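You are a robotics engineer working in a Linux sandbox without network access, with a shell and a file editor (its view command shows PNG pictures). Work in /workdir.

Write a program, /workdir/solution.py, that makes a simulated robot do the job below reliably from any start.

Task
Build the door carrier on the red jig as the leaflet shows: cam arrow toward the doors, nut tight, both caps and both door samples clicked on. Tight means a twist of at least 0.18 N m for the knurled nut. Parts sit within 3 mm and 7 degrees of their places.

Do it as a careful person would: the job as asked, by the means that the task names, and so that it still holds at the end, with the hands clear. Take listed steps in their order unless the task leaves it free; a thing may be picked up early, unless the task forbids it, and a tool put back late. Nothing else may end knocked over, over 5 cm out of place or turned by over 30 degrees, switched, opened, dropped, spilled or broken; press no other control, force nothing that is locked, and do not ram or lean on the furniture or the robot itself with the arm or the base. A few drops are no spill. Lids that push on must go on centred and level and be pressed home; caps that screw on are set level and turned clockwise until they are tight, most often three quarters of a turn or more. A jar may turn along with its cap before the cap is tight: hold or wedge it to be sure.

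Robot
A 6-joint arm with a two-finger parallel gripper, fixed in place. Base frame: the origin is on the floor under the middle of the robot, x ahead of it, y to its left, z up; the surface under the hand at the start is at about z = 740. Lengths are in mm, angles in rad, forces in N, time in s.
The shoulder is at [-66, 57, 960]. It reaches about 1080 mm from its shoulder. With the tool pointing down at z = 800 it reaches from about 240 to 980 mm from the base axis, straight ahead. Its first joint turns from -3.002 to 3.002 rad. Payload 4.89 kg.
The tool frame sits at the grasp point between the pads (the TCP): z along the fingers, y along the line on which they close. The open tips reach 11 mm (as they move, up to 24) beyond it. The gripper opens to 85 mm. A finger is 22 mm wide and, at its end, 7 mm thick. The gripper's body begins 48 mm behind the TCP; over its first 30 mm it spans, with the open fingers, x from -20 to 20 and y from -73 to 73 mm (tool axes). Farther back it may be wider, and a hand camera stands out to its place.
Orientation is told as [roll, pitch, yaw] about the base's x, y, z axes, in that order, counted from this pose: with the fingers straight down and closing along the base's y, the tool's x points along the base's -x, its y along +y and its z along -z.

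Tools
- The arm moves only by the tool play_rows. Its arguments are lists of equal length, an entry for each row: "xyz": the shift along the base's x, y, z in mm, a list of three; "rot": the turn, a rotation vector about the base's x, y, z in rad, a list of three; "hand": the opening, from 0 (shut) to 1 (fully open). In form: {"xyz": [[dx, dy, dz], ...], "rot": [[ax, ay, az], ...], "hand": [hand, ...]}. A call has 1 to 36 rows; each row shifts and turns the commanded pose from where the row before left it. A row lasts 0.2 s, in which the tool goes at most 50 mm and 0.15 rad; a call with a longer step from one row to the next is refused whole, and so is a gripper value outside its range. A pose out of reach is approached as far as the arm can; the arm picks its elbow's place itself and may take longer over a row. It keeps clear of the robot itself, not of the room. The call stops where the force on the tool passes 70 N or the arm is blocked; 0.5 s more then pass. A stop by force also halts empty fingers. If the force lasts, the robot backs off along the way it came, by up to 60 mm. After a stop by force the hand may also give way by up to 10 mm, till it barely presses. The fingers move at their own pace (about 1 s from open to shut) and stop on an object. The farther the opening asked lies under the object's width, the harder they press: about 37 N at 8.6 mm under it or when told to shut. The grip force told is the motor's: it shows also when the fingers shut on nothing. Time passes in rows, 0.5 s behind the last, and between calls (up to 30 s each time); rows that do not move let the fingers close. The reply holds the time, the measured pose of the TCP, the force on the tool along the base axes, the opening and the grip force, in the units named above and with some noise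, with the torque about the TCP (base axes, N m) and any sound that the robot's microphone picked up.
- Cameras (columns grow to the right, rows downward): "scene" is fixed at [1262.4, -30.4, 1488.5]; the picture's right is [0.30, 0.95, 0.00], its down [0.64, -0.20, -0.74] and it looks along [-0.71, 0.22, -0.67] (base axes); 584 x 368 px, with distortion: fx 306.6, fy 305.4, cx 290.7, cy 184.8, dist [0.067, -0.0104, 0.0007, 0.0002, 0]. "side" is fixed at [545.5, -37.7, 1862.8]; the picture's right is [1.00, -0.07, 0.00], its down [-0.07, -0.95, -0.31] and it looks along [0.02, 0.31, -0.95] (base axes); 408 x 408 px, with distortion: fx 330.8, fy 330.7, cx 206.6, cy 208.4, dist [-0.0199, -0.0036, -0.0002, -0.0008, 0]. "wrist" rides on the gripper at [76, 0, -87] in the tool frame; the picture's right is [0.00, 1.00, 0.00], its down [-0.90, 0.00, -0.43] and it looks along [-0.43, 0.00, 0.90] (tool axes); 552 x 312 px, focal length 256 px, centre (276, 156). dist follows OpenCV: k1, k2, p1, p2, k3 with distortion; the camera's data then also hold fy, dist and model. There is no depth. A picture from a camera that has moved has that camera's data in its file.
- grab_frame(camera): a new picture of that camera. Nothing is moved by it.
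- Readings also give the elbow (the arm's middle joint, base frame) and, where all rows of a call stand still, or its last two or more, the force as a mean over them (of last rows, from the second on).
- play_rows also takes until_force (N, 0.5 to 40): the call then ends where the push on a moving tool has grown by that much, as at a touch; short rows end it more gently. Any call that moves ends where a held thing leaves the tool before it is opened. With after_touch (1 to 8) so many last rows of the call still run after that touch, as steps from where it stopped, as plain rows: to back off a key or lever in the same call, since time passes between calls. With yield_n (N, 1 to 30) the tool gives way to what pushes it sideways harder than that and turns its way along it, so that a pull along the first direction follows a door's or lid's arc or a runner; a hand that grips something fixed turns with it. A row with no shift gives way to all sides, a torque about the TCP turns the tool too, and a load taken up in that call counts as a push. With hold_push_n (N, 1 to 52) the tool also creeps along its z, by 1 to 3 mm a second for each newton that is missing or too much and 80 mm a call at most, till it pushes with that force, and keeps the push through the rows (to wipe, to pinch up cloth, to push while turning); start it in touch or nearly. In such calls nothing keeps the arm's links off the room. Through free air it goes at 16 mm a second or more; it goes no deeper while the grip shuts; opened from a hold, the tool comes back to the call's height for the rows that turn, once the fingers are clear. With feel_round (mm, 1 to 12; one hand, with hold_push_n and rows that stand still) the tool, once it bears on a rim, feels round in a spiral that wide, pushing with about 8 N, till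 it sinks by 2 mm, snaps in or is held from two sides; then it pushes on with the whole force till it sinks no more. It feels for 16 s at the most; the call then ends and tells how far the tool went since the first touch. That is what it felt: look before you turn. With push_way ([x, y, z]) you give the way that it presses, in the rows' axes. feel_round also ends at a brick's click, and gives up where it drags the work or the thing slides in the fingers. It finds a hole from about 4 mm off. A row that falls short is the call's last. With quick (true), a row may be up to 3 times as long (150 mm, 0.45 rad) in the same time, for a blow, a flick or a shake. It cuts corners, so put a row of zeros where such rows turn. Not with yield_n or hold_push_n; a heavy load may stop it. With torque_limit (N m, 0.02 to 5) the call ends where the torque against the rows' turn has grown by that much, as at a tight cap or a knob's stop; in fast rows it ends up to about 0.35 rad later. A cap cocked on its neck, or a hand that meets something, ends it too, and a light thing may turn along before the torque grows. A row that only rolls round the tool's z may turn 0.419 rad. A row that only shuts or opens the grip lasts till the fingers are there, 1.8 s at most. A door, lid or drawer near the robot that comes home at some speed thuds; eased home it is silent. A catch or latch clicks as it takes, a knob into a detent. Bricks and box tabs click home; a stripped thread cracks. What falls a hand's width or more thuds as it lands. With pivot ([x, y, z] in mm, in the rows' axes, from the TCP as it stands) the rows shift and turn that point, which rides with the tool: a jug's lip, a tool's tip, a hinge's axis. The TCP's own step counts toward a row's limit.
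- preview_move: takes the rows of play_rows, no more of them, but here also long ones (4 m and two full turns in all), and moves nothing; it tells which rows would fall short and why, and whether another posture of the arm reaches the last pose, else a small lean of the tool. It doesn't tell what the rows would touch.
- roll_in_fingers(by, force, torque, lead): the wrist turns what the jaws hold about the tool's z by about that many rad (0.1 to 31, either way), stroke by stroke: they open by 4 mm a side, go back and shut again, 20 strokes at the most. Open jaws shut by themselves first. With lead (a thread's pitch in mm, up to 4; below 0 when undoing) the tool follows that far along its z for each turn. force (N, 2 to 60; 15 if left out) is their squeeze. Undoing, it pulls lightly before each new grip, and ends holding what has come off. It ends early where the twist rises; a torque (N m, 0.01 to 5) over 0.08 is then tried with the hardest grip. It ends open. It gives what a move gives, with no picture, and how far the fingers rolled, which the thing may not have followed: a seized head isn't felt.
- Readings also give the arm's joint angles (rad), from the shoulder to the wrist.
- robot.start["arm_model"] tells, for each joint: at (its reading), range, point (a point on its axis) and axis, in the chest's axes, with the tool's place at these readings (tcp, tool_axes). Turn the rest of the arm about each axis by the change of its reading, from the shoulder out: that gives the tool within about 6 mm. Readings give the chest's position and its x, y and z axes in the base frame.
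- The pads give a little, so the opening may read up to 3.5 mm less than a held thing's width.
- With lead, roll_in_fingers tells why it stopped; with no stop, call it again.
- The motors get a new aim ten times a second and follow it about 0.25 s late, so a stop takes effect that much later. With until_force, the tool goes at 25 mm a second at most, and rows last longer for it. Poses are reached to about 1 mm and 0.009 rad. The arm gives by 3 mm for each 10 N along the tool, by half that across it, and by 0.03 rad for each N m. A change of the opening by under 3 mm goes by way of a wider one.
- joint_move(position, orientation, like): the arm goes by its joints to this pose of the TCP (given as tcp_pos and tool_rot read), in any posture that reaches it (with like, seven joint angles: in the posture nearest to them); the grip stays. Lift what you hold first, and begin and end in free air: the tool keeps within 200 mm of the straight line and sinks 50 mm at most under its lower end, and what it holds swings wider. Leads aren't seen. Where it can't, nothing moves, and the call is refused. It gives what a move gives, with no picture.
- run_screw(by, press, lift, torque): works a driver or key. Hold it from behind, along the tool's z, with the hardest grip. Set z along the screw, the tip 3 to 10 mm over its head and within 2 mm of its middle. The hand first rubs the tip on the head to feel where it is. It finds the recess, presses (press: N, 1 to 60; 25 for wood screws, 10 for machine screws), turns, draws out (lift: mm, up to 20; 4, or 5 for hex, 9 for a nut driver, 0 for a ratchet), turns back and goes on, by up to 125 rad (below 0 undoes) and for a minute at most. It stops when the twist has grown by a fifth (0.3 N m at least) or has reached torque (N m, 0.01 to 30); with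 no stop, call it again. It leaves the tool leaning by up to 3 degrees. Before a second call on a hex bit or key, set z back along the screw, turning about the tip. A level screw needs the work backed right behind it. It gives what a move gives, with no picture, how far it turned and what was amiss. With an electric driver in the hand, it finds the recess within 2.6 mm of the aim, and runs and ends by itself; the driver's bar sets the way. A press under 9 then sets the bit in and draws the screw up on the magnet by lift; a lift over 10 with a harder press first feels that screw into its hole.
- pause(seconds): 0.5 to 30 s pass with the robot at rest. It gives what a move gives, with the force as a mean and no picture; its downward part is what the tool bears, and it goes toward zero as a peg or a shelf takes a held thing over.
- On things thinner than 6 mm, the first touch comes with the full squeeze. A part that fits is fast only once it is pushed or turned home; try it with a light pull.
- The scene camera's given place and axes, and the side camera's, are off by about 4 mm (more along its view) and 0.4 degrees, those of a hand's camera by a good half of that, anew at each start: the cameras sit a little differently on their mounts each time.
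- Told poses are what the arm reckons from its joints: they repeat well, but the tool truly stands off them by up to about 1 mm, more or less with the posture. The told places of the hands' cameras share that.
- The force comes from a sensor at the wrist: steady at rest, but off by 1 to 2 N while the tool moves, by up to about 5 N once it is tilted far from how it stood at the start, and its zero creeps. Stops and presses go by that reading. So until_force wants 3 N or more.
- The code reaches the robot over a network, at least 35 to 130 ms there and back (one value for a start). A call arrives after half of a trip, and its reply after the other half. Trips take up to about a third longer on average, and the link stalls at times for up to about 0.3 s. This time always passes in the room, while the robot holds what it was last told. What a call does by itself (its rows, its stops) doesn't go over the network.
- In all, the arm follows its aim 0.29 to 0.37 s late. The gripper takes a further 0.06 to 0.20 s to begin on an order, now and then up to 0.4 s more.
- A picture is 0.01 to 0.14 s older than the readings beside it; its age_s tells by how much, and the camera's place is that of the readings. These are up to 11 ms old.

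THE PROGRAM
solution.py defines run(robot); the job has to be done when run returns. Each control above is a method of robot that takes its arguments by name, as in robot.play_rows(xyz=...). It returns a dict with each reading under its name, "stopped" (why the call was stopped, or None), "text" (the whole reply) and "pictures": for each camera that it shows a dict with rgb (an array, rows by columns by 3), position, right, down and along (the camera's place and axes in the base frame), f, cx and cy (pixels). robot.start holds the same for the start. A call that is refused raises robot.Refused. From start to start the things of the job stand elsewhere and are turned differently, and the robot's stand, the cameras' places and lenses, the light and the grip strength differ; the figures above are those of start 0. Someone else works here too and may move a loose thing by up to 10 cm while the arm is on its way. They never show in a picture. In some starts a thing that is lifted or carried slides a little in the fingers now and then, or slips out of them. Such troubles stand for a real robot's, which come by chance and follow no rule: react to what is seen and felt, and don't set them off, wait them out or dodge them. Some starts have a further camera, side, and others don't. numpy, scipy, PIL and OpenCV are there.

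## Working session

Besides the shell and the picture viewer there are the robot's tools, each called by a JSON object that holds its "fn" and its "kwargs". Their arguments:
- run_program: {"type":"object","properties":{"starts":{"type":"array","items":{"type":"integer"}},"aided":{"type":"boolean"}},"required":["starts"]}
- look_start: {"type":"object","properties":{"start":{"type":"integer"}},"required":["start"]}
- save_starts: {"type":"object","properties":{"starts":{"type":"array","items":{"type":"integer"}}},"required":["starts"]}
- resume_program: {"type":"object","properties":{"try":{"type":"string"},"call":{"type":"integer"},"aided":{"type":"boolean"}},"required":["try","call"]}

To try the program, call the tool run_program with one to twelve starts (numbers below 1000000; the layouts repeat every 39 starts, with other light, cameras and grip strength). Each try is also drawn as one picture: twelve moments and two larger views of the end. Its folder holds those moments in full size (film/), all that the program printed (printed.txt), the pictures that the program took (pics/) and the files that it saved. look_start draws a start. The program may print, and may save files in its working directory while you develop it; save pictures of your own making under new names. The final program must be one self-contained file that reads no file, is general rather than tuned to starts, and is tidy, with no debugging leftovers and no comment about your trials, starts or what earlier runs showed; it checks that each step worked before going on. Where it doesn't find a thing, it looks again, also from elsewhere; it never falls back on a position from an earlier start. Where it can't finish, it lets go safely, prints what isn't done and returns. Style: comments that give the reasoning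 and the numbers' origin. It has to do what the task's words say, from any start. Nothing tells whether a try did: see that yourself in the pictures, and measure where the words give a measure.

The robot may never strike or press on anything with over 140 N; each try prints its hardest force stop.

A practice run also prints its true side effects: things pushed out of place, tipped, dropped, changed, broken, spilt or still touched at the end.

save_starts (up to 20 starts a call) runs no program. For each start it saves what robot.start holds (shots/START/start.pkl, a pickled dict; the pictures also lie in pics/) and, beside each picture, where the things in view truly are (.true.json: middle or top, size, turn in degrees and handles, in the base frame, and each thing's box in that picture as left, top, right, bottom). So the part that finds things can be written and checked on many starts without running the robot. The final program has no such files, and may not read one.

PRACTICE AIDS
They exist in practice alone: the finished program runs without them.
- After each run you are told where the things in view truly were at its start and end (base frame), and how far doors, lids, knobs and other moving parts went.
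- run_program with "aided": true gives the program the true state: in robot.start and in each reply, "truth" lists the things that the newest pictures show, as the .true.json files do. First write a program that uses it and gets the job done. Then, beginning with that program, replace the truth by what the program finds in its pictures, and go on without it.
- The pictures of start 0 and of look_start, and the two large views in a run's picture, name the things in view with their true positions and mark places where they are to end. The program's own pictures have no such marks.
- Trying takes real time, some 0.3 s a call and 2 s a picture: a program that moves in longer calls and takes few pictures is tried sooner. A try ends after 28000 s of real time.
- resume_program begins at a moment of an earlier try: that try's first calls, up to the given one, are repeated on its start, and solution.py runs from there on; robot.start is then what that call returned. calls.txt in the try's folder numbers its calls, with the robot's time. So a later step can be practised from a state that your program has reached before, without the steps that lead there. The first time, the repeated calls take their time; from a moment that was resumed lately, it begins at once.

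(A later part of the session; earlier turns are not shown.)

```bash
cd /workdir; cat src/d_motion.py
```

```text
# ======================================================================================
# The arm: what it reaches, what stands in its way, and moving it
# ======================================================================================

DOWN = np.diag([-1.0, 1.0, -1.0])  # the tool's axes at roll = pitch = yaw = 0
FARTHEST = 1090.0  # mm from the first joint at which a hand that leans by 60 degrees still grips


class Trouble(Exception):
    """A step did not work out; whoever catches this looks again and retries, or gives up."""


class Kinematics:
    """Closed-form joint angles of this six-joint arm, in the elbow-up posture it starts in."""

    def __init__(self, start):
        model = start["arm_model"]
        p, axis = np.array(model["point"]), np.array(model["axis"])
        self.foot = np.array(start["chest position"]) + p[0]
        self.upper, self.fore = (np.linalg.norm(np.cross(b - a, axis[1])) for a, b in ((p[1], p[3]), (p[3], p[4])))
        self.offset = (p[5] - p[0]) @ axis[1]
        self.link = (p[5] - p[6]) @ axis[5]
        self.hand = (np.array(model["tcp"]) - p[5]) @ axis[6]

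    def solve(self, T):
        """(reach to spare in mm, turn of the first joint, of the last, points along the wrist)."""
        wrist = T[:3, 3] - self.hand * T[:3, 2] - self.foot
        r = np.hypot(*wrist[:2])
        first = np.arctan2(wrist[1], wrist[0]) - np.arcsin(min(1.0, self.offset / r))
        out, side = np.array([np.cos(first), np.sin(first), 0]), np.array([-np.sin(first), np.cos(first), 0])
        link = unit(np.cross(T[:3, 2], side))
        bend = wrist - self.link * link
        span = np.hypot(bend @ out, bend[2])
        last = np.arctan2(T[:3, 0] @ np.cross(link, T[:3, 2]), -T[:3, 0] @ link)
        # Stay off a stretched or folded elbow, the wrist's singular pose and the last joint's end.
        spare = min(self.upper + self.fore - 6 - span, bend @ out - 200,
                    300 * (0.9 - abs(T[:3, 2] @ side)), 300 * (2.97 - abs(last)))
        end = bend - self.offset * side
        lift = np.arctan2(bend[2], bend @ out) + np.arccos(min(1.0, span / (self.upper + self.fore)))
        elbow = self.upper * (np.cos(lift) * out + np.sin(lift) * Z)
        return spare, first, last, self.foot + np.array([wrist, bend, *np.linspace(end, elbow, 5)[:4]])

    def reaches(self, T, spare=0.0):
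        return self.solve(T)[0] >= spare

    def lean_and_spin(self, T):
        """The tool's lean from straight down, and its yaw counted as the joints wind it up."""
        lean = turn_between(-Z, T[:3, 2])
        spin = yaw_of(pose(turn=-lean)[:3, :3] @ T[:3, :3] @ DOWN)
        _, first, last, _ = self.solve(T)
        return np.r_[lean, first - last + wrap(spin - first + last)]

    def between(self, A, B, step=45.0, turn=0.14):
        """Poses along the straight way from A to B that do not wind the last joint past its end."""
        a, b = self.lean_and_spin(A), self.lean_and_spin(B)
        n = int(max(np.linalg.norm(B[:3, 3] - A[:3, 3]) / step,
                    (np.linalg.norm(b[:3] - a[:3]) + abs(b[3] - a[3])) / turn)) + 1
        poses = []
        for t in np.arange(1, n + 1) / n:
            c = a + t * (b - a)
            poses.append(pose(A[:3, 3] + t * (B[:3, 3] - A[:3, 3]),
                              (pose(turn=c[:3]) @ flat(0, 0, 0, c[3]))[:3, :3] @ DOWN))
        return poses


class Thing:
    def __init__(self, kind, T):
        self.kind, self.shape, self.T = kind, SHAPES[kind], T
        self.built = False  # whether it sits in its place on the jig
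        self.level = True  # whether it rests on a level face, rather than leaning on something
        self.doubtful = False  # whether it may have moved since it was measured
        self.shunned = []  # tool poses from which gripping it failed
        self._skin_pose = self._skin = None

    @property
    def middle(self):
        return apply(self.T, self.shape.middle)

    @property
    def skin(self):
        """The shape's skin where the thing stands, the highest point first."""
        if self._skin_pose is not self.T:
            points = apply(self.T, self.shape.skin)
            self._skin_pose, self._skin = self.T, points[np.argsort(-points[:, 2])]
        return self._skin


class World:
    """The things that have been found, as obstacles and as screens before the camera."""

    CELL, CORNER, CELLS = 5.0, np.array([-1150.0, -1300.0]), (520, 520)  # a map round the whole reach

    def __init__(self, kinematics):
        self.kinematics = kinematics
        self.table = 740.0
        self.things = []
        self.reserved = []  # things as they will stand later; nothing is laid down there
        self.top = np.full(self.CELLS, 1e3, np.float32)  # mm inside the table's outline
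        self.room = np.full(self.CELLS, 1e3, np.float32)  # mm from where a wall may stand

    def cells(self, points):
        index = np.clip(np.rint((points[..., :2] - self.CORNER) / self.CELL).astype(int), 0, self.CELLS[0] - 1)
        return index[..., 0], index[..., 1]

    def set_outline(self, points):
        """Walls may stand right at the table's edges, except on the robot's side."""
        def inside(points):
            hull = cv2.convexHull(np.transpose(self.cells(points)[::-1]).astype(np.int32))
            filled = cv2.fillConvexPoly(np.zeros(self.CELLS, np.uint8), hull, 1)
            return self.CELL * (cv2.distanceTransform(filled, cv2.DIST_L2, 5)
                                - cv2.distanceTransform(1 - filled, cv2.DIST_L2, 5))
        self.top = inside(points)
        self.room = inside(np.r_[points[:, :2], circle(380, *self.kinematics.foot[:2])]) + 25

    def wall_near(self, points):
        """After a bump: if one of the hand's points is near the table's edge, a wall stands right there."""
        room = self.room[self.cells(points)]
        if room.min() < 90:
            i, j = self.cells(points[room.argmin()])
            apart = self.CELL * np.hypot(*(np.indices(self.CELLS) - np.reshape((i, j), (2, 1, 1))))
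            self.room = self.room - (room.min() + 15) * np.exp(-(apart / 400) ** 2)

    def heights(self, margins, but=(), also=()):
        """For each margin, a map of the highest point within that distance."""
        top = np.full(self.CELLS, self.table, np.float32)
        for thing in [*self.things, *also]:
            if thing not in but:
                np.maximum.at(top, self.cells(thing.skin), thing.skin[:, 2])
        return [cv2.dilate(top, disc(margin / self.CELL)) for margin in margins]

    def all(self, *kinds):
        return [t for t in self.things if t.kind in kinds]

    def loose(self, *kinds):
        return [t for t in self.all(*(kinds or PARTS)) if not t.built]

    def riders(self, carrier):
        """What moves along with the jig or a board."""
        normals, offsets = carrier.shape.faces[0]
        return [t for t in self.all(*PARTS) if (carrier.kind == "jig" if t.built else
                8 < t.shape.lowest(t.T) - self.table < 40
                and (normals[:-2] @ apply(inv(carrier.T), t.middle) < offsets[:-2]).all())]

    def move(self, carrier, T):
        for rider in self.riders(carrier):
            rider.T = T @ inv(carrier.T) @ rider.T
        carrier.T = T

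    def screens(self, *but):
        return [(t.shape, t.T) for t in self.things if t not in but]

    def clearance(self, T, boxes, but=(), enough=40.0):
        """The least gap (mm, `enough` at most) between the hand at T, its arm and all else."""
        half = (boxes[:, 1] - boxes[:, 0]) / 2
        centre = boxes.mean(1)
        lowest = (T[2, 3] + centre[:, 0] * T[2, 0] + centre[:, 2] * T[2, 2] - np.abs(centre[:, 1] * T[2, 1])
                  - half @ np.abs(T[2, :3])).min()
        gap = min(enough, lowest - self.table)
        joints = self.kinematics.solve(T)[3]
        spine = np.r_[T[:3, 3] - np.outer([0, 80, 160, 240], T[:3, 2]), joints]
        low, high = boxes[:, 0].min(0), boxes[:, 1].max(0)
        rim = apply(T, [(108, 0, -100), (-60, 0, -100), (0, 74, -50), (0, -74, -50), (0, 0, 20)])
        tips = np.array([(x, sign * y, boxes[0, 1, 2]) for x in (-11, 11) for y in boxes[0, :, 1] for sign in (-1, 1)])
        gap = min(gap, joints[:, 2].min() - 62 - self.table,
                  self.room[self.cells(rim)].min(), self.room[self.cells(joints[:2])].min() - 62)
        for thing in self.things:
            if thing in but or np.linalg.norm(spine - thing.middle, axis=1).min() > thing.shape.radius + 190:
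                continue
            points = thing.skin
            points = points[:np.searchsorted(-points[:, 2], gap - lowest)]
            if not len(points):
                continue
            if points[0, 2] > joints[:, 2].min() - 62 - gap:  # the wrist's bodies are 62 mm round
                gap = min(gap, cdist(joints, points).min() - 62)
            if np.linalg.norm(T[:3, 3] - thing.middle) < thing.shape.radius + 60:  # corners slip between skin points
                gap = min(gap, -thing.shape.depth_inside(apply(inv(thing.T) @ T, tips)).max())
            local = T[:3, :3].T @ (points - T[:3, 3]).T
            local[1] = np.abs(local[1])
            for axis in (1, 0, 2):
                local = local.compress((local[axis] > low[axis] - enough) & (local[axis] < high[axis] + enough), axis=1)
            if local.size:
                out = np.abs(local[:, None] - centre.T[..., None]) - half.T[..., None]
                gap = min(gap, (np.sqrt((np.maximum(out, 0) ** 2).sum(0)) + np.minimum(out.max(0), 0)).min())
        return gap


class Hand:
    """Sends the rows, keeps track of the commanded pose and knows what the fingers hold."""

    def __init__(self, robot, world):
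        self.robot, self.world, self.kinematics = robot, world, world.kinematics
        self.camera = Camera()
        self.held = self.grip = self.width = None  # the thing in the fingers, its pose in the tool frame, its width
        self.heard = ""  # the sounds since this was last emptied
        self._read(robot.start)
        self.aim, self.asked = self.T, min(self.opening, FULL_OPENING)

    def _read(self, reply):
        self.reply = reply
        self.T = pose(reply["tcp_pos"], Rotation.from_euler("xyz", reply["tool_rot"]).as_matrix() @ DOWN)
        self.opening, self.force = reply["opening"], np.array(reply["contact_force"])
        self.heard += str(reply.get("heard") or "")
        if self.held:
            self.held.T = self.T @ self.grip

    def call(self, control, **arguments):
        """One control of the robot after which the commanded pose is known only as measured."""
        try:
            self._read(getattr(self.robot, control)(**arguments))
        except self.robot.Refused as refusal:
            raise Trouble(f"{control} was refused: {refusal}")
        self.aim = self.T
        if self.held and ("left the tool" in (self.reply["stopped"] or "") or self.opening < self.width - 6):
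            dropped, self.held = self.held, None
            self.world.things.remove(dropped)
            raise Trouble(f"the {dropped.kind} slipped out of the fingers")
        return self.reply

    def play(self, poses, opening=None, **manner):
        """Go through the poses, a row each. Returns why the robot stopped early, if it did."""
        if opening is not None:
            self.asked = float(np.clip(opening, 0, FULL_OPENING))
        for k in range(0, len(poses), 36):
            chain = [self.aim, *poses[k:k + 36]]
            self.call("play_rows", xyz=[(b[:3, 3] - a[:3, 3]).tolist() for a, b in zip(chain, chain[1:])],
                      rot=[rotvec(b[:3, :3] @ a[:3, :3].T).tolist() for a, b in zip(chain, chain[1:])],
                      hand=[self.asked / FULL_OPENING] * (len(chain) - 1), **manner)
            if self.reply["stopped"]:
                return self.reply["stopped"]
            if not set(manner) - {"until_force"} and np.linalg.norm(self.T[:3, 3] - chain[-1][:3, 3]) < 15:
                self.aim = chain[-1]
        return None

    def line(self, T, step=45.0, opening=None, **manner):
        return self.play(self.kinematics.between(self.aim, T, step), opening, **manner)

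    def settle(self, goal):
        """Bring the measured pose as near to a close goal as the robot can.

        Its aim moves in whole steps of 1 mm and 0.009 rad, so whole steps are asked for.
        """
        for _ in range(3):
            shift = np.round(goal[:3, 3] - self.T[:3, 3])
            turn = np.round(rotvec(goal[:3, :3] @ self.T[:3, :3].T) / 0.009) * 0.009
            if np.abs(goal[:3, 3] - self.T[:3, 3]).max() < 0.62 and np.abs(rotvec(goal @ inv(self.T))).max() < 0.0055:
                break
            if self.line(nudged(self.aim, np.r_[shift, turn], self.aim[:3, 3], np.eye(3)), 25):
                raise Trouble(f"the hand was stopped: {self.reply['stopped']}")

    def touch(self, shift, force=6.0):
        """Move straight until the push has grown by `force`. Returns whether it did."""
        return bool(self.line(shifted(self.aim, shift), max(2.0, np.linalg.norm(shift) / 30), until_force=force))

    def set_opening(self, opening):
        self.play([self.aim], opening)

    def rise(self, height):
        """Go straight up to that height over the table, or as near to it as the arm reaches."""
        for z in np.arange(self.world.table + height, self.aim[2, 3], -20):
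            above = shifted(self.aim, Z * (z - self.aim[2, 3]))
            if self.kinematics.reaches(above):
                return self.line(above, 30)

    def boxes(self, opening=None):
        """The hand's boxes, and those round the solids of what it holds."""
        boxes = list(hand_boxes(self.opening if opening is None else max(opening, self.opening),
                                self.opening if opening is None else min(opening, self.opening)))
        for solid in self.held.shape.solids if self.held else ():
            p = apply(self.grip, solid.reshape(-1, 3))
            boxes.append([(p[:, 0].min(), -9, p[:, 2].min()), (p[:, 0].max(), np.abs(p[:, 1]).max(), p[:, 2].max())])
        return np.array(boxes)

    def gap(self, T, opening=None, enough=40.0):
        return self.world.clearance(T, self.boxes(opening), [self.held], enough)

    def outside(self, opening):
        """Points on the hand and on what it holds (tool frame), about 12 mm apart."""
        points = [hand_skin(round(max(opening, self.opening)), round(min(opening, self.opening)))]
        if self.held:
            skin = self.held.shape.skin
            points.append(apply(self.grip, skin[np.unique(np.round(skin / 8), axis=0, return_index=True)[1]]))
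        return np.concatenate(points)

    def route(self, goal, opening):
        """Poses along the best of some bowed ways to the goal, each no higher than it must be.

        A way keeps 22 mm clear, and 8 mm near its ends; it leaves and reaches them upright.
        Height costs most with a load, since a thing that falls from low down stays near.
        """
        world, kinematics, start = self.world, self.kinematics, self.aim
        tight, wide, wider = world.heights((9, 24, 75), [self.held])
        wide = np.maximum(wide, world.table + 14)  # a small part may lie where none was seen
        outside = self.outside(opening)
        straight = [start] + kinematics.between(start, goal, 14, 0.07)
        t = np.linspace(0, 1, len(straight))
        across = unit(np.cross(Z, goal[:3, 3] - start[:3, 3] + X * 1e-3))
        length = np.linalg.norm((goal - start)[:2, 3])

        def reached(T):
            inward = unit((kinematics.foot - T[:3, 3]) * (1, 1, 0))
            near = np.linalg.norm((kinematics.foot - T[:3, 3])[:2]) < 500
            for shift in np.arange(0, 130, 10) * (-1 if near else 1):
                if kinematics.reaches(shifted(T, inward * shift), -3):
                    return shifted(T, inward * shift)

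        def room(T):
            wrist = kinematics.solve(T)[3][:2]
            return min(world.room[world.cells(apply(T, outside))].min(), world.room[world.cells(wrist)].min() - 62)

        def least(T):
            from_end = min(np.linalg.norm((T - end)[:2, 3]) for end in (start, goal))
            heights, spare = (tight, 6) if from_end < 45 else (wide, 22)
            points, joints = apply(T, outside), kinematics.solve(T)[3]
            lacking = max((heights[world.cells(points)] + spare - points[:, 2]).max(),
                          (wider[world.cells(joints)] + 66 - joints[:, 2]).max())
            return T[2, 3] + lacking + 1e3 * (room(T) < wall)

        best, wall = None, min(12, room(start) - 5, room(goal) - 5)
        for bow in (0, 60, -60, 130, -130, 220, -220):
            if bow and (abs(bow) > length + 60 and best or best and best[0] < np.hypot(length, 2 * bow) + 60):
                continue
            way = [shifted(T, across * bow * np.sin(np.pi * k)) for T, k in zip(straight, t)]
            for _ in range(2):  # higher up the reach is shorter
                way = [reached(T) for T in way]
                if any(T is None for T in way):
                    break
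                at = np.array([T[:3, 3] for T in way])
                along = np.r_[0, np.cumsum(np.maximum(np.linalg.norm(np.diff(at[:, :2], axis=0), axis=1), 4))]
                z = np.array([least(T) for T in way])
                z = np.maximum(z, [T[2, 3] for T in straight]) if not self.held else z
                z[[0, -1]] = np.maximum(z[[0, -1]], (start[2, 3], goal[2, 3]))
                z = (z - 0.8 * np.maximum(np.abs(along[:, None] - along) - 15, 0)).max(1)
                z = np.minimum(np.maximum.accumulate(z), np.maximum.accumulate(z[::-1])[::-1])
                way = [shifted(T, Z * (height - T[2, 3])) for T, height in zip(way, z)]
            else:
                at = np.array([T[:3, 3] for T in (start, *way, goal)])
                high = (at[1:, 2] - world.table) / 100
                cost = np.linalg.norm(np.diff(at, axis=0), axis=1) @ (1 + high ** 2 if self.held else high ** 0)
                if z.max() < world.table + 520 and (best is None or cost < best[0]):
                    best = cost, way
        if best is None:
            raise Trouble("no free way for the hand")
        return best[1]

    def go(self, goal, opening=None):
        """Travel through free air, slower with a load. The arm lags, so it rests a row at corners.

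        Low down it sinks by 13 mm a row at most: a stop comes 0.3 s late, and at 3.3 N for
        each mm that leaves the 70 N of the robot's own stop under 140 N.
        """
        way = self.route(goal, self.asked if opening is None else opening)
        step = 30 if self.held else 48
        poses = []
        for leg in ([way[0]], way, [goal]):
            last = poses[-1] if poses else self.aim
            if max(np.abs(T - last).max() for T in leg) < 1e-3:
                continue
            fine = [T for a, b in zip([last, *leg], leg) for T in self.kinematics.between(a, b, 6, 0.035)]
            for T, following in zip(fine, fine[1:]):
                if (np.linalg.norm((following - last)[:3, 3]) > step
                        or last[2, 3] - following[2, 3] > 13 and following[2, 3] < self.world.table + 180
                        or np.linalg.norm(rotvec(following @ inv(last))) > 0.145):
                    poses.append(last := T)
            poses += [fine[-1]] * (1 if leg[-1] is goal else 2)
        if self.play(poses or [goal], opening):
            self.world.wall_near(apply(self.T, self.outside(self.opening)))
            raise Trouble(f"the hand was stopped on its way: {self.reply['stopped']}")

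    def come_down(self, goal, opening=None):
        """Go to a pose low among the things, the last 40 mm by feel: one may have been moved there."""
        above = shifted(goal, 40 * Z)
        self.go(above if self.kinematics.reaches(above) else goal, opening)
        if self.line(goal, 5, until_force=10):
            raise Trouble("the hand met something on its way down")

    def picture(self):
        picture = self.robot.grab_frame(camera="wrist")["pictures"]["wrist"]
        return View(picture, self.camera, self.opening)

    def stance(self, target, heading, tilt, distance):
        """The tool pose whose camera looks at the target, `tilt` from straight down."""
        camera = flat(*target, heading) @ pose(turn=-Y * tilt) @ pose(Z * distance, np.array([Y, X, -Z]).T)
        return camera @ inv(HAND_CAMERA)

    def look_at(self, target, distance, tilt=rad(20), heading=None, subject=None, unlike=()):
        """A picture from the handiest free pose near the wished one that shows the target, or None.

        With `unlike` (earlier views) the line of sight differs from theirs by 25 degrees or more.
        """
        target = np.asarray(target, float)
        now = self.kinematics.lean_and_spin(self.aim)[3]
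        heading = now if heading is None else heading
        probes = target + [(0, 0, 0)]
        if subject is not None:
            top = apply(subject.T, subject.shape.corners)
            probes = top[np.linspace(0, len(top) - 1, 16).astype(int)]
        screens = self.world.screens(subject, self.held)
        options = []
        for turn, t, far in itertools.product(rad(np.arange(-180, 180, 22.5)), rad([0, 12, 25, 38, 50, 62]),
                                              (1.0, 1.2, 1.5, 1.9)):
            options.append((abs(turn) * 0.5 + abs(t - tilt) * 2 + (far - 1) * 2.5, heading + turn, t, far * distance))
        best = None
        for cost, *how in sorted(options):
            if best is not None and cost > best[0]:
                break
            T = self.stance(target, *how)
            eye = apply(T, HAND_CAMERA[:3, 3])
            if any(unit(eye - target) @ unit(v.eye - target) > np.cos(rad(25)) for v in unlike):
                continue
            if not self.kinematics.reaches(T, 5) or self.gap(T, enough=19) < 18:
                continue
            cost += 6 * np.any([shape.hides(at, eye, probes) for shape, at in screens] or [[False]], axis=0).mean()
            if best is None or cost < best[0]:
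                best = cost, T
        if best is not None:
            self.go(best[1])
            return self.picture()
```

```bash
cd /workdir; cat src/g_grasp.py
```

```text
# ======================================================================================
# Choosing how to hold a part
# ======================================================================================

def holder_handles(side):
    return [(Y, 44.8, [(28, -6.5 * side, 14), (40, -6.5 * side, 14), (16, -6.5 * side, 14)], 0),
            (Z, 27.0, [(25, 0, 13.5), (25, -8 * side, 13.5), (25, 8 * side, 13.5)], 0)]


# Opposite faces to grip: closing axis, width, points between them (the best first), and a
# cost for a poorer hold. A door is held by its panel: fingers on its block would meet the
# holder before the click. A damper's highest point serves where it lies against a board's edge.
HANDLES = {
    "arm": [(Y, 36.0, [(90, 0, -8.5), (64, 0, 0.7), (125, 0, -15.7), (150, 0, -15.7), (36, 0, 6.2), (10, 0, 6.2)], 0),
            (unit(np.array([22, 0, 62.2])), 11.8, [(90, 0, -8.5), (90, 10, -8.5), (90, -10, -8.5)], 0)],
    "left holder": holder_handles(-1),
    "right holder": holder_handles(1),
    "door": [(Y, 22.4, [(25.5, -6.6, 88), (-25.5, -6.6, 88)], 0), (X, 25.0, [(0, 15, 86.5)], 1),
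             (Y, 17.8, [(47, -8.9, 88), (-47, -8.9, 88), (48, -8.9, 50), (-48, -8.9, 50), (0, -8.9, 12)], 0)],
    "damper": [(Y, 14.0, [(0, 0, 13), (0, 0, 9), (12, 0, 13), (-12, 0, 13), (0, 0, 15.4)], 0), (Z, 18.0, [(0, 0, 9)], 0),
               (X, 50.0, [(0, 3.5, 13.5), (0, -3.5, 13.5), (0, 0, 15.4)], 0.5)],
    "cam": [(flat(0, 0, 0, rad(turn))[:3, 1], 56.0, [(0, 0, 6), (0, 0, 8)], 0) for turn in (0, 18, -18, 36.5, -36.5)]
           + [(Z, 12.0, [(-18, 0, 6), (0, 18, 6), (0, -18, 6)], 0), (X, 69.2, [(6.6, 0, 6), (6.6, 0, 8)], 2)],
    "nut": [(Y, 33.0, [(0, 0, 7.5), (0, 0, 10)], 0)],
    "bush": [(Y, 26.0, [(0, 0, 4), (0, 0, 5.3)], 0)],
    "cap": [(Y, 20.0, [(0, 0, 7), (0, 0, 9.5)], 0)],
}
STAND_OFF = 45.0  # mm back along the fingers, where the hand looks once more
PUSH_GAP, PUSH_OPENING = 7.0, 55.0  # where the fingers come down to push the jig; they fit between its arms


class Grasp:
    """The tool's pose G in the part's frame. `depth`: how far the tips reach past the point."""

    def __init__(self, kind, R, width, point, depth, offset=0.0, cost=0.0):
        self.kind, self.width, self.point = kind, width, point
        self.G = pose(point + R @ (offset, 0, depth - tip_reach(width)), R)
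        self.fingers = apply(self.G, [(x, side * (width / 2 + y), tip_reach(width) - up) for x in (-11, 0, 11)
                                      for y, up in ((0, 0), (10, 0), (16.5, 6)) for side in SIDES])  # tips and shoulders
        self.cost = cost + 2.5 / depth + (offset / 9) ** 2

    def clear(self):
        """Whether the hand gets there and shuts without meeting the rest of the part."""
        shape = SHAPES[self.kind]
        points = np.abs(apply(inv(self.G), np.r_[shape.skin, shape.points]) + (0, 0, 500)) - (0, 0, 500)
        return not any(((points[:, 0] < max(-low[0], high[0]) + 1) & (points[:, 1] > low[1]) & (points[:, 1] < high[1] + 1)
                        & (points[:, 2] < high[2] + 1)).any() for low, high in hand_boxes(self.width + 12, self.width + 1.6))


@functools.lru_cache(None)
def grasps(kind, step):
    """For each way of turning the tool round the part, the grasps with that turn, best first."""
    groups = []
    for closing, width, points, cost in HANDLES[kind]:
        first = unit(np.cross(closing, np.cross(closing, Z if abs(closing[2]) < 0.9 else Y)))
        for angle, sign in itertools.product(rad(np.arange(0, 360, step)), (1, -1)):
            approach = apply(pose(turn=closing * angle), first)
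            R = np.array([np.cross(sign * closing, approach), sign * closing, approach]).T
            groups.append(sorted((Grasp(kind, R, width, np.array(point, float), depth, offset, cost + 0.4 * rank)
                                  for rank, point in enumerate(points) for depth in (2, 2.7, 3.5, 5, 8, 10)
                                  for offset in (0, 4, -4, 8, -8)), key=lambda g: g.cost))
    return groups


def lean_of(T):
    return np.arccos(np.clip(-T[2, 2], -1, 1))


def gap_between(shape, T, other):
    """About how far a shape at T is from another thing; below zero they overlap."""
    points = np.r_[shape.corners, shape.skin[::3]]
    return -other.shape.depth_inside(apply(inv(other.T) @ T, points)).max()


def spins(kind, T, step=15):
    return [T @ flat(0, 0, 0, a) for a in rad(np.arange(0, 360 if kind in ROUND else 1, step))]


@functools.lru_cache(None)
def comes_to_rest(kind, up):
    """Which direction of a part points up in the end, if it is let go with `up` pointing up."""
    shape, up = SHAPES[kind], unit(np.array(up))
    for _ in range(60):
        near = np.r_[[up], apply(pose(turn=turn_between(Z, up)), unit(ring(circle(0.05, n=12), 1)))]
        heights = ((shape.centre - shape.corners) @ near.T).max(0)
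        if heights.min() > heights[0] - 0.05:
            break
        up = near[heights.argmin()]
    return up


class Visit:
    """How the hand gets to a pose and away: how wide it opens, and the free pose it starts from."""

    def __init__(self, cost, T, opening, outside):
        self.cost, self.T, self.opening, self.outside = cost, T, opening, outside


Plan = collections.namedtuple("Plan", "cost thing grasp pick place")


class Planner:
    """Chooses the grasp for a part, so that it suits both where it lies and where it is to go."""

    def __init__(self, hand):
        self.hand, self.world, self.kinematics = hand, hand.world, hand.kinematics

    def visit(self, thing, T, width, margins):
        """The best Visit to the tool pose T, opening by one of the margins on each side, or None."""
        def gap(shift, enough):
            return self.world.clearance(shifted(T, shift), boxes, [thing], enough)

        if not self.kinematics.reaches(T, 2):
            return None
        back, best = -T[:3, 2], None
        for k, margin in enumerate(margins):
            opening = min(width + 2 * margin, FULL_OPENING)
            boxes = hand_boxes(opening, width)
            if best and best.cost < 0.5 * k or gap(0 * Z, 1) < 0.5:
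                continue
            beside = min(gap(shift + 4 * Z, 4) for shift in (0 * Z, 15 * back, 30 * back))
            for far in (STAND_OFF, 110) if beside > 0.5 else ():
                if (self.kinematics.reaches(shifted(T, far * back), 2) and self.kinematics.reaches(shifted(T, far * back + 25 * Z))
                        and min(gap(far * back + up * Z, 4) for up in (0, 40, 90)) > 3):
                    cost = 0.5 * k + 0.5 * (4 - beside) + (far > STAND_OFF)
                    if not best or cost < best.cost:
                        best = Visit(cost, T, opening, shifted(T, far * back))
                    break
        return best

    def choose(self, thing, turns, place, thorough=False):
        """The cheapest Plan, or None. If a quick search finds none, a thorough one follows.

        turns(G): the cost of ending with the tool turned so in the part's frame, None if it can't.
        place(grasp): the Visit at the far end, or None.
        """
        step, most_turns, most_tries, margins = (7.5, 1600, 12, (6.5, 3.5, 2.5)) if thorough else (15, 260, 4, (6.5, 3.5))
        floor = max(thing.shape.lowest(thing.T), self.world.table)
        now = self.kinematics.lean_and_spin(self.hand.aim)[3]
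        options, placed = [], {}
        around = [t for t in self.world.things if t is not thing and gap_between(thing.shape, thing.T, t) < 40]

        def fitting(T, group):
            """Those grasps whose fingers keep off the ground and the neighbours."""
            points = apply(T, np.concatenate([grasp.fingers for grasp in group]))
            free = points[:, 2] > floor + 1
            for other in around:
                free[free] = other.shape.depth_inside(apply(inv(other.T), points[free])) < -0.5
            return itertools.compress(group, free.reshape(len(group), -1).all(1))

        for group in grasps(thing.kind, step):
            ends = [(T, T @ group[0].G) for T in spins(thing.kind, thing.T, step)]
            ends = [(T, A) for T, A in ends if lean_of(A) < rad(64) and self.kinematics.reaches(A, -8 - thing.shape.radius / 2)]
            far_cost = turns(group[0].G) if ends else None
            for T, A in ends if far_cost is not None else ():
                cost = far_cost + 2.2 * lean_of(A) ** 2 + 0.08 * abs(self.kinematics.lean_and_spin(A)[3] - now)
                cost += 3 * any(np.linalg.norm(rotvec(A @ inv(B))) < rad(20) for B in thing.shunned)
                options.append((cost, T, group))
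        best = None
        for cost, T, group in sorted(options, key=lambda o: o[0])[:most_turns]:
            if best and cost + group[0].cost > best.cost:
                continue
            tried, hopeless = 0, []
            for grasp in fitting(T, group):
                A = T @ grasp.G
                if tried == most_tries or best and cost + grasp.cost > best.cost:
                    break
                if (placed.get(grasp, True) is None or tuple(grasp.point) in hopeless or not grasp.clear
                        or not self.kinematics.reaches(A, 2)):
                    continue
                gap = self.world.clearance(A, hand_boxes(grasp.width + 2 * margins[-1], grasp.width), [thing], 1)
                if gap < -10:  # more than another depth or offset would gain
                    hopeless.append(tuple(grasp.point))
                if gap > 0.5 and grasp not in placed:
                    placed[grasp] = place(grasp)
                tried += placed.get(grasp, True) is not None
                pick = gap > 0.5 and placed[grasp] and self.visit(thing, A, grasp.width, margins)
                if pick and (not best or cost + grasp.cost + pick.cost + placed[grasp].cost < best.cost):
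                    best = Plan(cost + grasp.cost + pick.cost + placed[grasp].cost, thing, grasp, pick, placed[grasp])
        return best if best or thorough else self.choose(thing, turns, place, True)

    def seat_visit(self, thing, step, G, width):
        """The best Visit that puts the part, held as G says, into its seat. Sets .seat on it."""
        best, foot = None, self.kinematics.foot
        ways = [(S, S @ G) for S in spins(thing.kind, step.seat(), 22.5)]
        ways = [(S, B, 0.1 * abs(self.kinematics.solve(B)[2])) for S, B in ways
                if self.kinematics.reaches(shifted(B, -step.way() * (step.entry + 22)))]
        for S, B, cost in sorted(ways, key=lambda w: w[2]):
            visit = self.visit(thing, B, width, (4, 2.5)) if not best or cost < best.cost else None
            if visit and (not best or visit.cost + cost < best.cost):
                best, visit.cost, visit.seat = visit, visit.cost + cost, S
        return best

    def direct(self, thing, step):
        """A grasp that takes the part straight to its seat."""
        def turns(G):
            lean = lean_of(G)
            reached = lean < rad(47) and any(self.kinematics.reaches(S @ G, -8) for S in spins(thing.kind, step.seat(), 45))
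            return 4 * lean ** 2 if reached else None

        def place(grasp):
            if grasp.fingers[:, 2].min() >= step.floor:
                return self.seat_visit(thing, step, grasp.G, grasp.width)
        return self.choose(thing, turns, place)

    def free_spots(self, thing):
        """Other places on the table, roomy, in easy reach and away from the walls, the best first."""
        world = self.world
        free = (world.heights([0], [thing], world.reserved)[0] <= world.table) & (world.top > 0)
        room = world.CELL * cv2.distanceTransform(ndimage.binary_opening(free, disc(3)).astype(np.uint8), cv2.DIST_L2, 5)
        xy = world.CORNER + world.CELL * np.argwhere(room > thing.shape.radius + 12)
        out, away = (np.linalg.norm(xy - place[:2], axis=1) for place in (self.kinematics.foot, thing.middle))
        rating = (np.minimum(room[world.cells(xy)], thing.shape.radius + 85) - 0.05 * away - 40 * (away < 50)
                  - np.maximum(np.abs(out - 600) - 170, 0) - 0.3 * np.maximum(170 - world.room[world.cells(xy)], 0))
        spots = []
        while len(spots) < 5 and len(xy):
            spots.append(xy[rating.argmax()])
            far = np.linalg.norm(xy - spots[-1], axis=1) > 90
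            xy, rating = xy[far], rating[far]
        return spots

    def tipping(self, kind, G):
        """(cost, lean) at which to let go of a part, so that it comes to lie as upright as can be."""
        options, heavy = [], 2.5 * max(1, SHAPES[kind].radius / 30) ** 2  # a large part falls harder
        for lean in rad(np.arange(-52.5, 53, 7.5)):
            up = (G @ inv(pose(turn=Y * lean) @ pose(turn=DOWN)))[:3, 2]
            end = comes_to_rest(kind, tuple(up.round(3)))
            fall = turn_between(end, up)
            farther = apply(pose(turn=unit(fall) * rad(10)), up)  # it must still get there from 10 degrees farther off
            stable = any(rest[2, :3] @ end > 0.99 or kind in ROUND and abs(np.arcsin(rest[2, 2]) - np.arcsin(end[2])) < 0.14
                         for rest in rests(kind)) or kind in TWO_FACED and end[2] < -0.99
            if stable and (np.linalg.norm(fall) < rad(8) or comes_to_rest(kind, tuple(farther.round(3))) @ end > 0.95):
                left = np.arccos(np.clip(abs(end[2]) if kind in TWO_FACED else end[2], -1, 1))
                options.append((6 * max(left - 0.2, 0) + heavy * fall @ fall + 2 * lean ** 2, lean))
        return min(options, default=(None, None))

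    def lies_handy(self, thing, T):
        """Whether a part let go at T, should it end on its side, can be gripped again from its own top."""
        up = T[:3, :3] @ comes_to_rest(thing.kind, tuple(T[2, :3].round(3)))
        top = apply(pose(turn=turn_between(up, Z)), T[:3, 2])
        leaning = flat(*apply(T, thing.shape.centre), np.arctan2(-top[1], -top[0])) @ pose(turn=-Y * rad(45))
        tools = [leaning @ pose(Z * (thing.shape.radius / 2 + 28), DOWN) @ flat(0, 0, 0, spin) for spin in (0, np.pi)]
        return abs(top[2]) > 0.8 or any(
            self.kinematics.reaches(A, 25) and self.world.clearance(A, hand_boxes(60), [thing], 4) > 3 for A in tools)

    def table_visit(self, thing, G, width, lean, spots):
        """The best Visit that lays the part, held as G says, on a free spot."""
        best = None
        for k, (x, y) in enumerate(spots):
            for yaw in rad(np.arange(0, 360, 30)):
                R = flat(0, 0, 0, yaw) @ pose(turn=Y * lean) @ pose(turn=DOWN) @ inv(G)
                B = thing.shape.lying(R, x, y, self.world.table) @ G
                lacking = self.world.table + 1 - apply(B, [(11, 0, tip_reach(width)), (-11, 0, tip_reach(width))])[:, 2].min()
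                cost = 0.15 * k + 0.1 * abs(self.kinematics.solve(B)[2]) + 0.3 * max(lacking, 0)
                if lacking < 4 and (not best or cost < best.cost):
                    visit = self.visit(thing, shifted(B, Z * max(lacking, 0)), width, (5,))
                    cost += 3 * (visit is None or not self.lies_handy(thing, B @ inv(G)))
                    if visit and (not best or visit.cost + cost < best.cost):
                        best, visit.cost = visit, visit.cost + cost
            if best and best.cost < 0.15 * k + 0.6:
                break
        return best

    def by_way_of_table(self, thing):
        """A grasp that lays the part down elsewhere, more upright than it is if it isn't."""
        spots = self.free_spots(thing)
        tipping = functools.lru_cache(None)(lambda R: self.tipping(thing.kind, pose(turn=np.reshape(R, (3, 3)))))

        def place(grasp):
            return self.table_visit(thing, grasp.G, grasp.width, tipping(tuple(grasp.G[:3, :3].flat))[1], spots)
        return self.choose(thing, lambda G: tipping(tuple(G[:3, :3].flat))[0], place)

    def pick_cost(self, thing, among):
        """How hard the part would be to pick up at all, if only these other things stood about."""
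        present, self.world.things = self.world.things, among
        plan = self.choose(thing, lambda G: 0.0, lambda grasp: Visit(0.0, None, None, None))
        self.world.things = present
        return plan.cost if plan else np.inf

    def blockers(self, thing):
        """Loose neighbours without which the part could be picked up, the most hindering first."""
        near = [t for t in self.world.loose() if t is not thing and gap_between(thing.shape, thing.T, t) < 2.5 * t.shape.radius + 30]
        costs = [self.pick_cost(thing, [t for t in self.world.things if t is not other]) for other in near]
        return [near[k] for k in np.argsort(costs) if costs[k] < np.inf]

    def walled_in(self, thing, steps, T):
        """Whether a loose part would be in the way, or hard to get at, by the time that it is due.

        T is where the jig will stand, `steps` are those still to do.
        """
        due = max(k for k, step in enumerate(steps) if step.kind == thing.kind)
        jig = self.world.all("jig")[0]
        future = [Thing("jig", T)] + [Thing(s.kind, T @ s.on_jig) for s in steps[:due] if s.kind != thing.kind]
        future += [Thing(t.kind, T @ inv(jig.T) @ t.T) for t in self.world.things if t.built]
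        gap = min(gap_between(thing.shape, thing.T, t) for t in future)
        if gap > 100:
            return False
        left = [t for t in self.world.things if t.kind in (*BOARDS, "leaflet")]
        left += self.world.loose(*[s.kind for s in steps[due:]])
        cost = self.pick_cost(thing, left + future)
        return gap < 5 and T is not jig.T or cost > 3 and cost > 2 + min(self.pick_cost(thing, self.world.things), 1e3)

    def crowding(self, steps, T):
        """How badly the parts at the arms' ends would lack room or reach, with the jig at T."""
        cost = 0.0
        for step in steps:
            if np.linalg.norm(step.on_jig[:2, 3]) > 100:
                shape, S = SHAPES[step.kind], T @ step.on_jig
                start = S @ pose(-step.along * (step.entry + 6))
                cost += max(0, *[7 - gap_between(shape, at, t) for at in (S, start) for t in self.world.all("leaflet", *BOARDS)])
                turns = sorted((group[0].G for group in grasps(step.kind, 15)), key=lean_of)
                lean = next((lean_of(G) for G in turns if lean_of(G) < rad(47) for spun in spins(step.kind, S, 45)
                             if all(self.kinematics.reaches(shifted(spun @ G, by), 4) for by in (0 * Z, (start - S)[:3, 3] + 30 * Z))), np.pi)
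                cost += 12 * max(lean - rad(16), 0)
        return cost

    def push(self, steps):
        """The shift of the jig that gives the steps room, if the first needs any, and the hand's pose for it.

        The fingers push side by side on the front edge of the jig's plate, either side of its
        centre of mass, so that it slides backward without turning.
        """
        world, jig, boxes = self.world, self.world.all("jig")[0], hand_boxes(PUSH_OPENING)
        if self.crowding(steps[:1], jig.T) < 1:
            return None
        starts = []
        for lean, yaw in itertools.product(rad([0, -10, -20, 10]), rad([-90, 90])):
            A = pose(turn=X * lean) @ flat(0, 0, 0, yaw) @ pose(turn=DOWN)
            tips = apply(A, [(x, 0, tip_reach(PUSH_OPENING)) for x in (-11, 11)])
            A = jig.T @ shifted(A, (0, -75.2 - PUSH_GAP - tips[:, 1].max(), 88 - tips[:, 2].min()))
            if all(self.kinematics.reaches(B, 2) and world.clearance(B, boxes) > 1.5 for B in (A, shifted(A, 50 * Z))):
                starts.append(A)
        best, least = None, self.crowding(steps, jig.T) - 0.5
        for distance in range(15, 110, 15) if starts else ():
            shift = distance * jig.T[:3, 1]
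            T = shifted(jig.T, shift)
            if (min(gap_between(jig.shape, T, t) for t in world.all("leaflet", *BOARDS)) < 4
                    or world.top[world.cells(apply(T, jig.shape.solids[0][0]))].min() < 0):
                break
            cost = self.crowding(steps, T) + distance / 30
            if cost < least:
                best, least = (shift, starts[0]), cost
        return best
```

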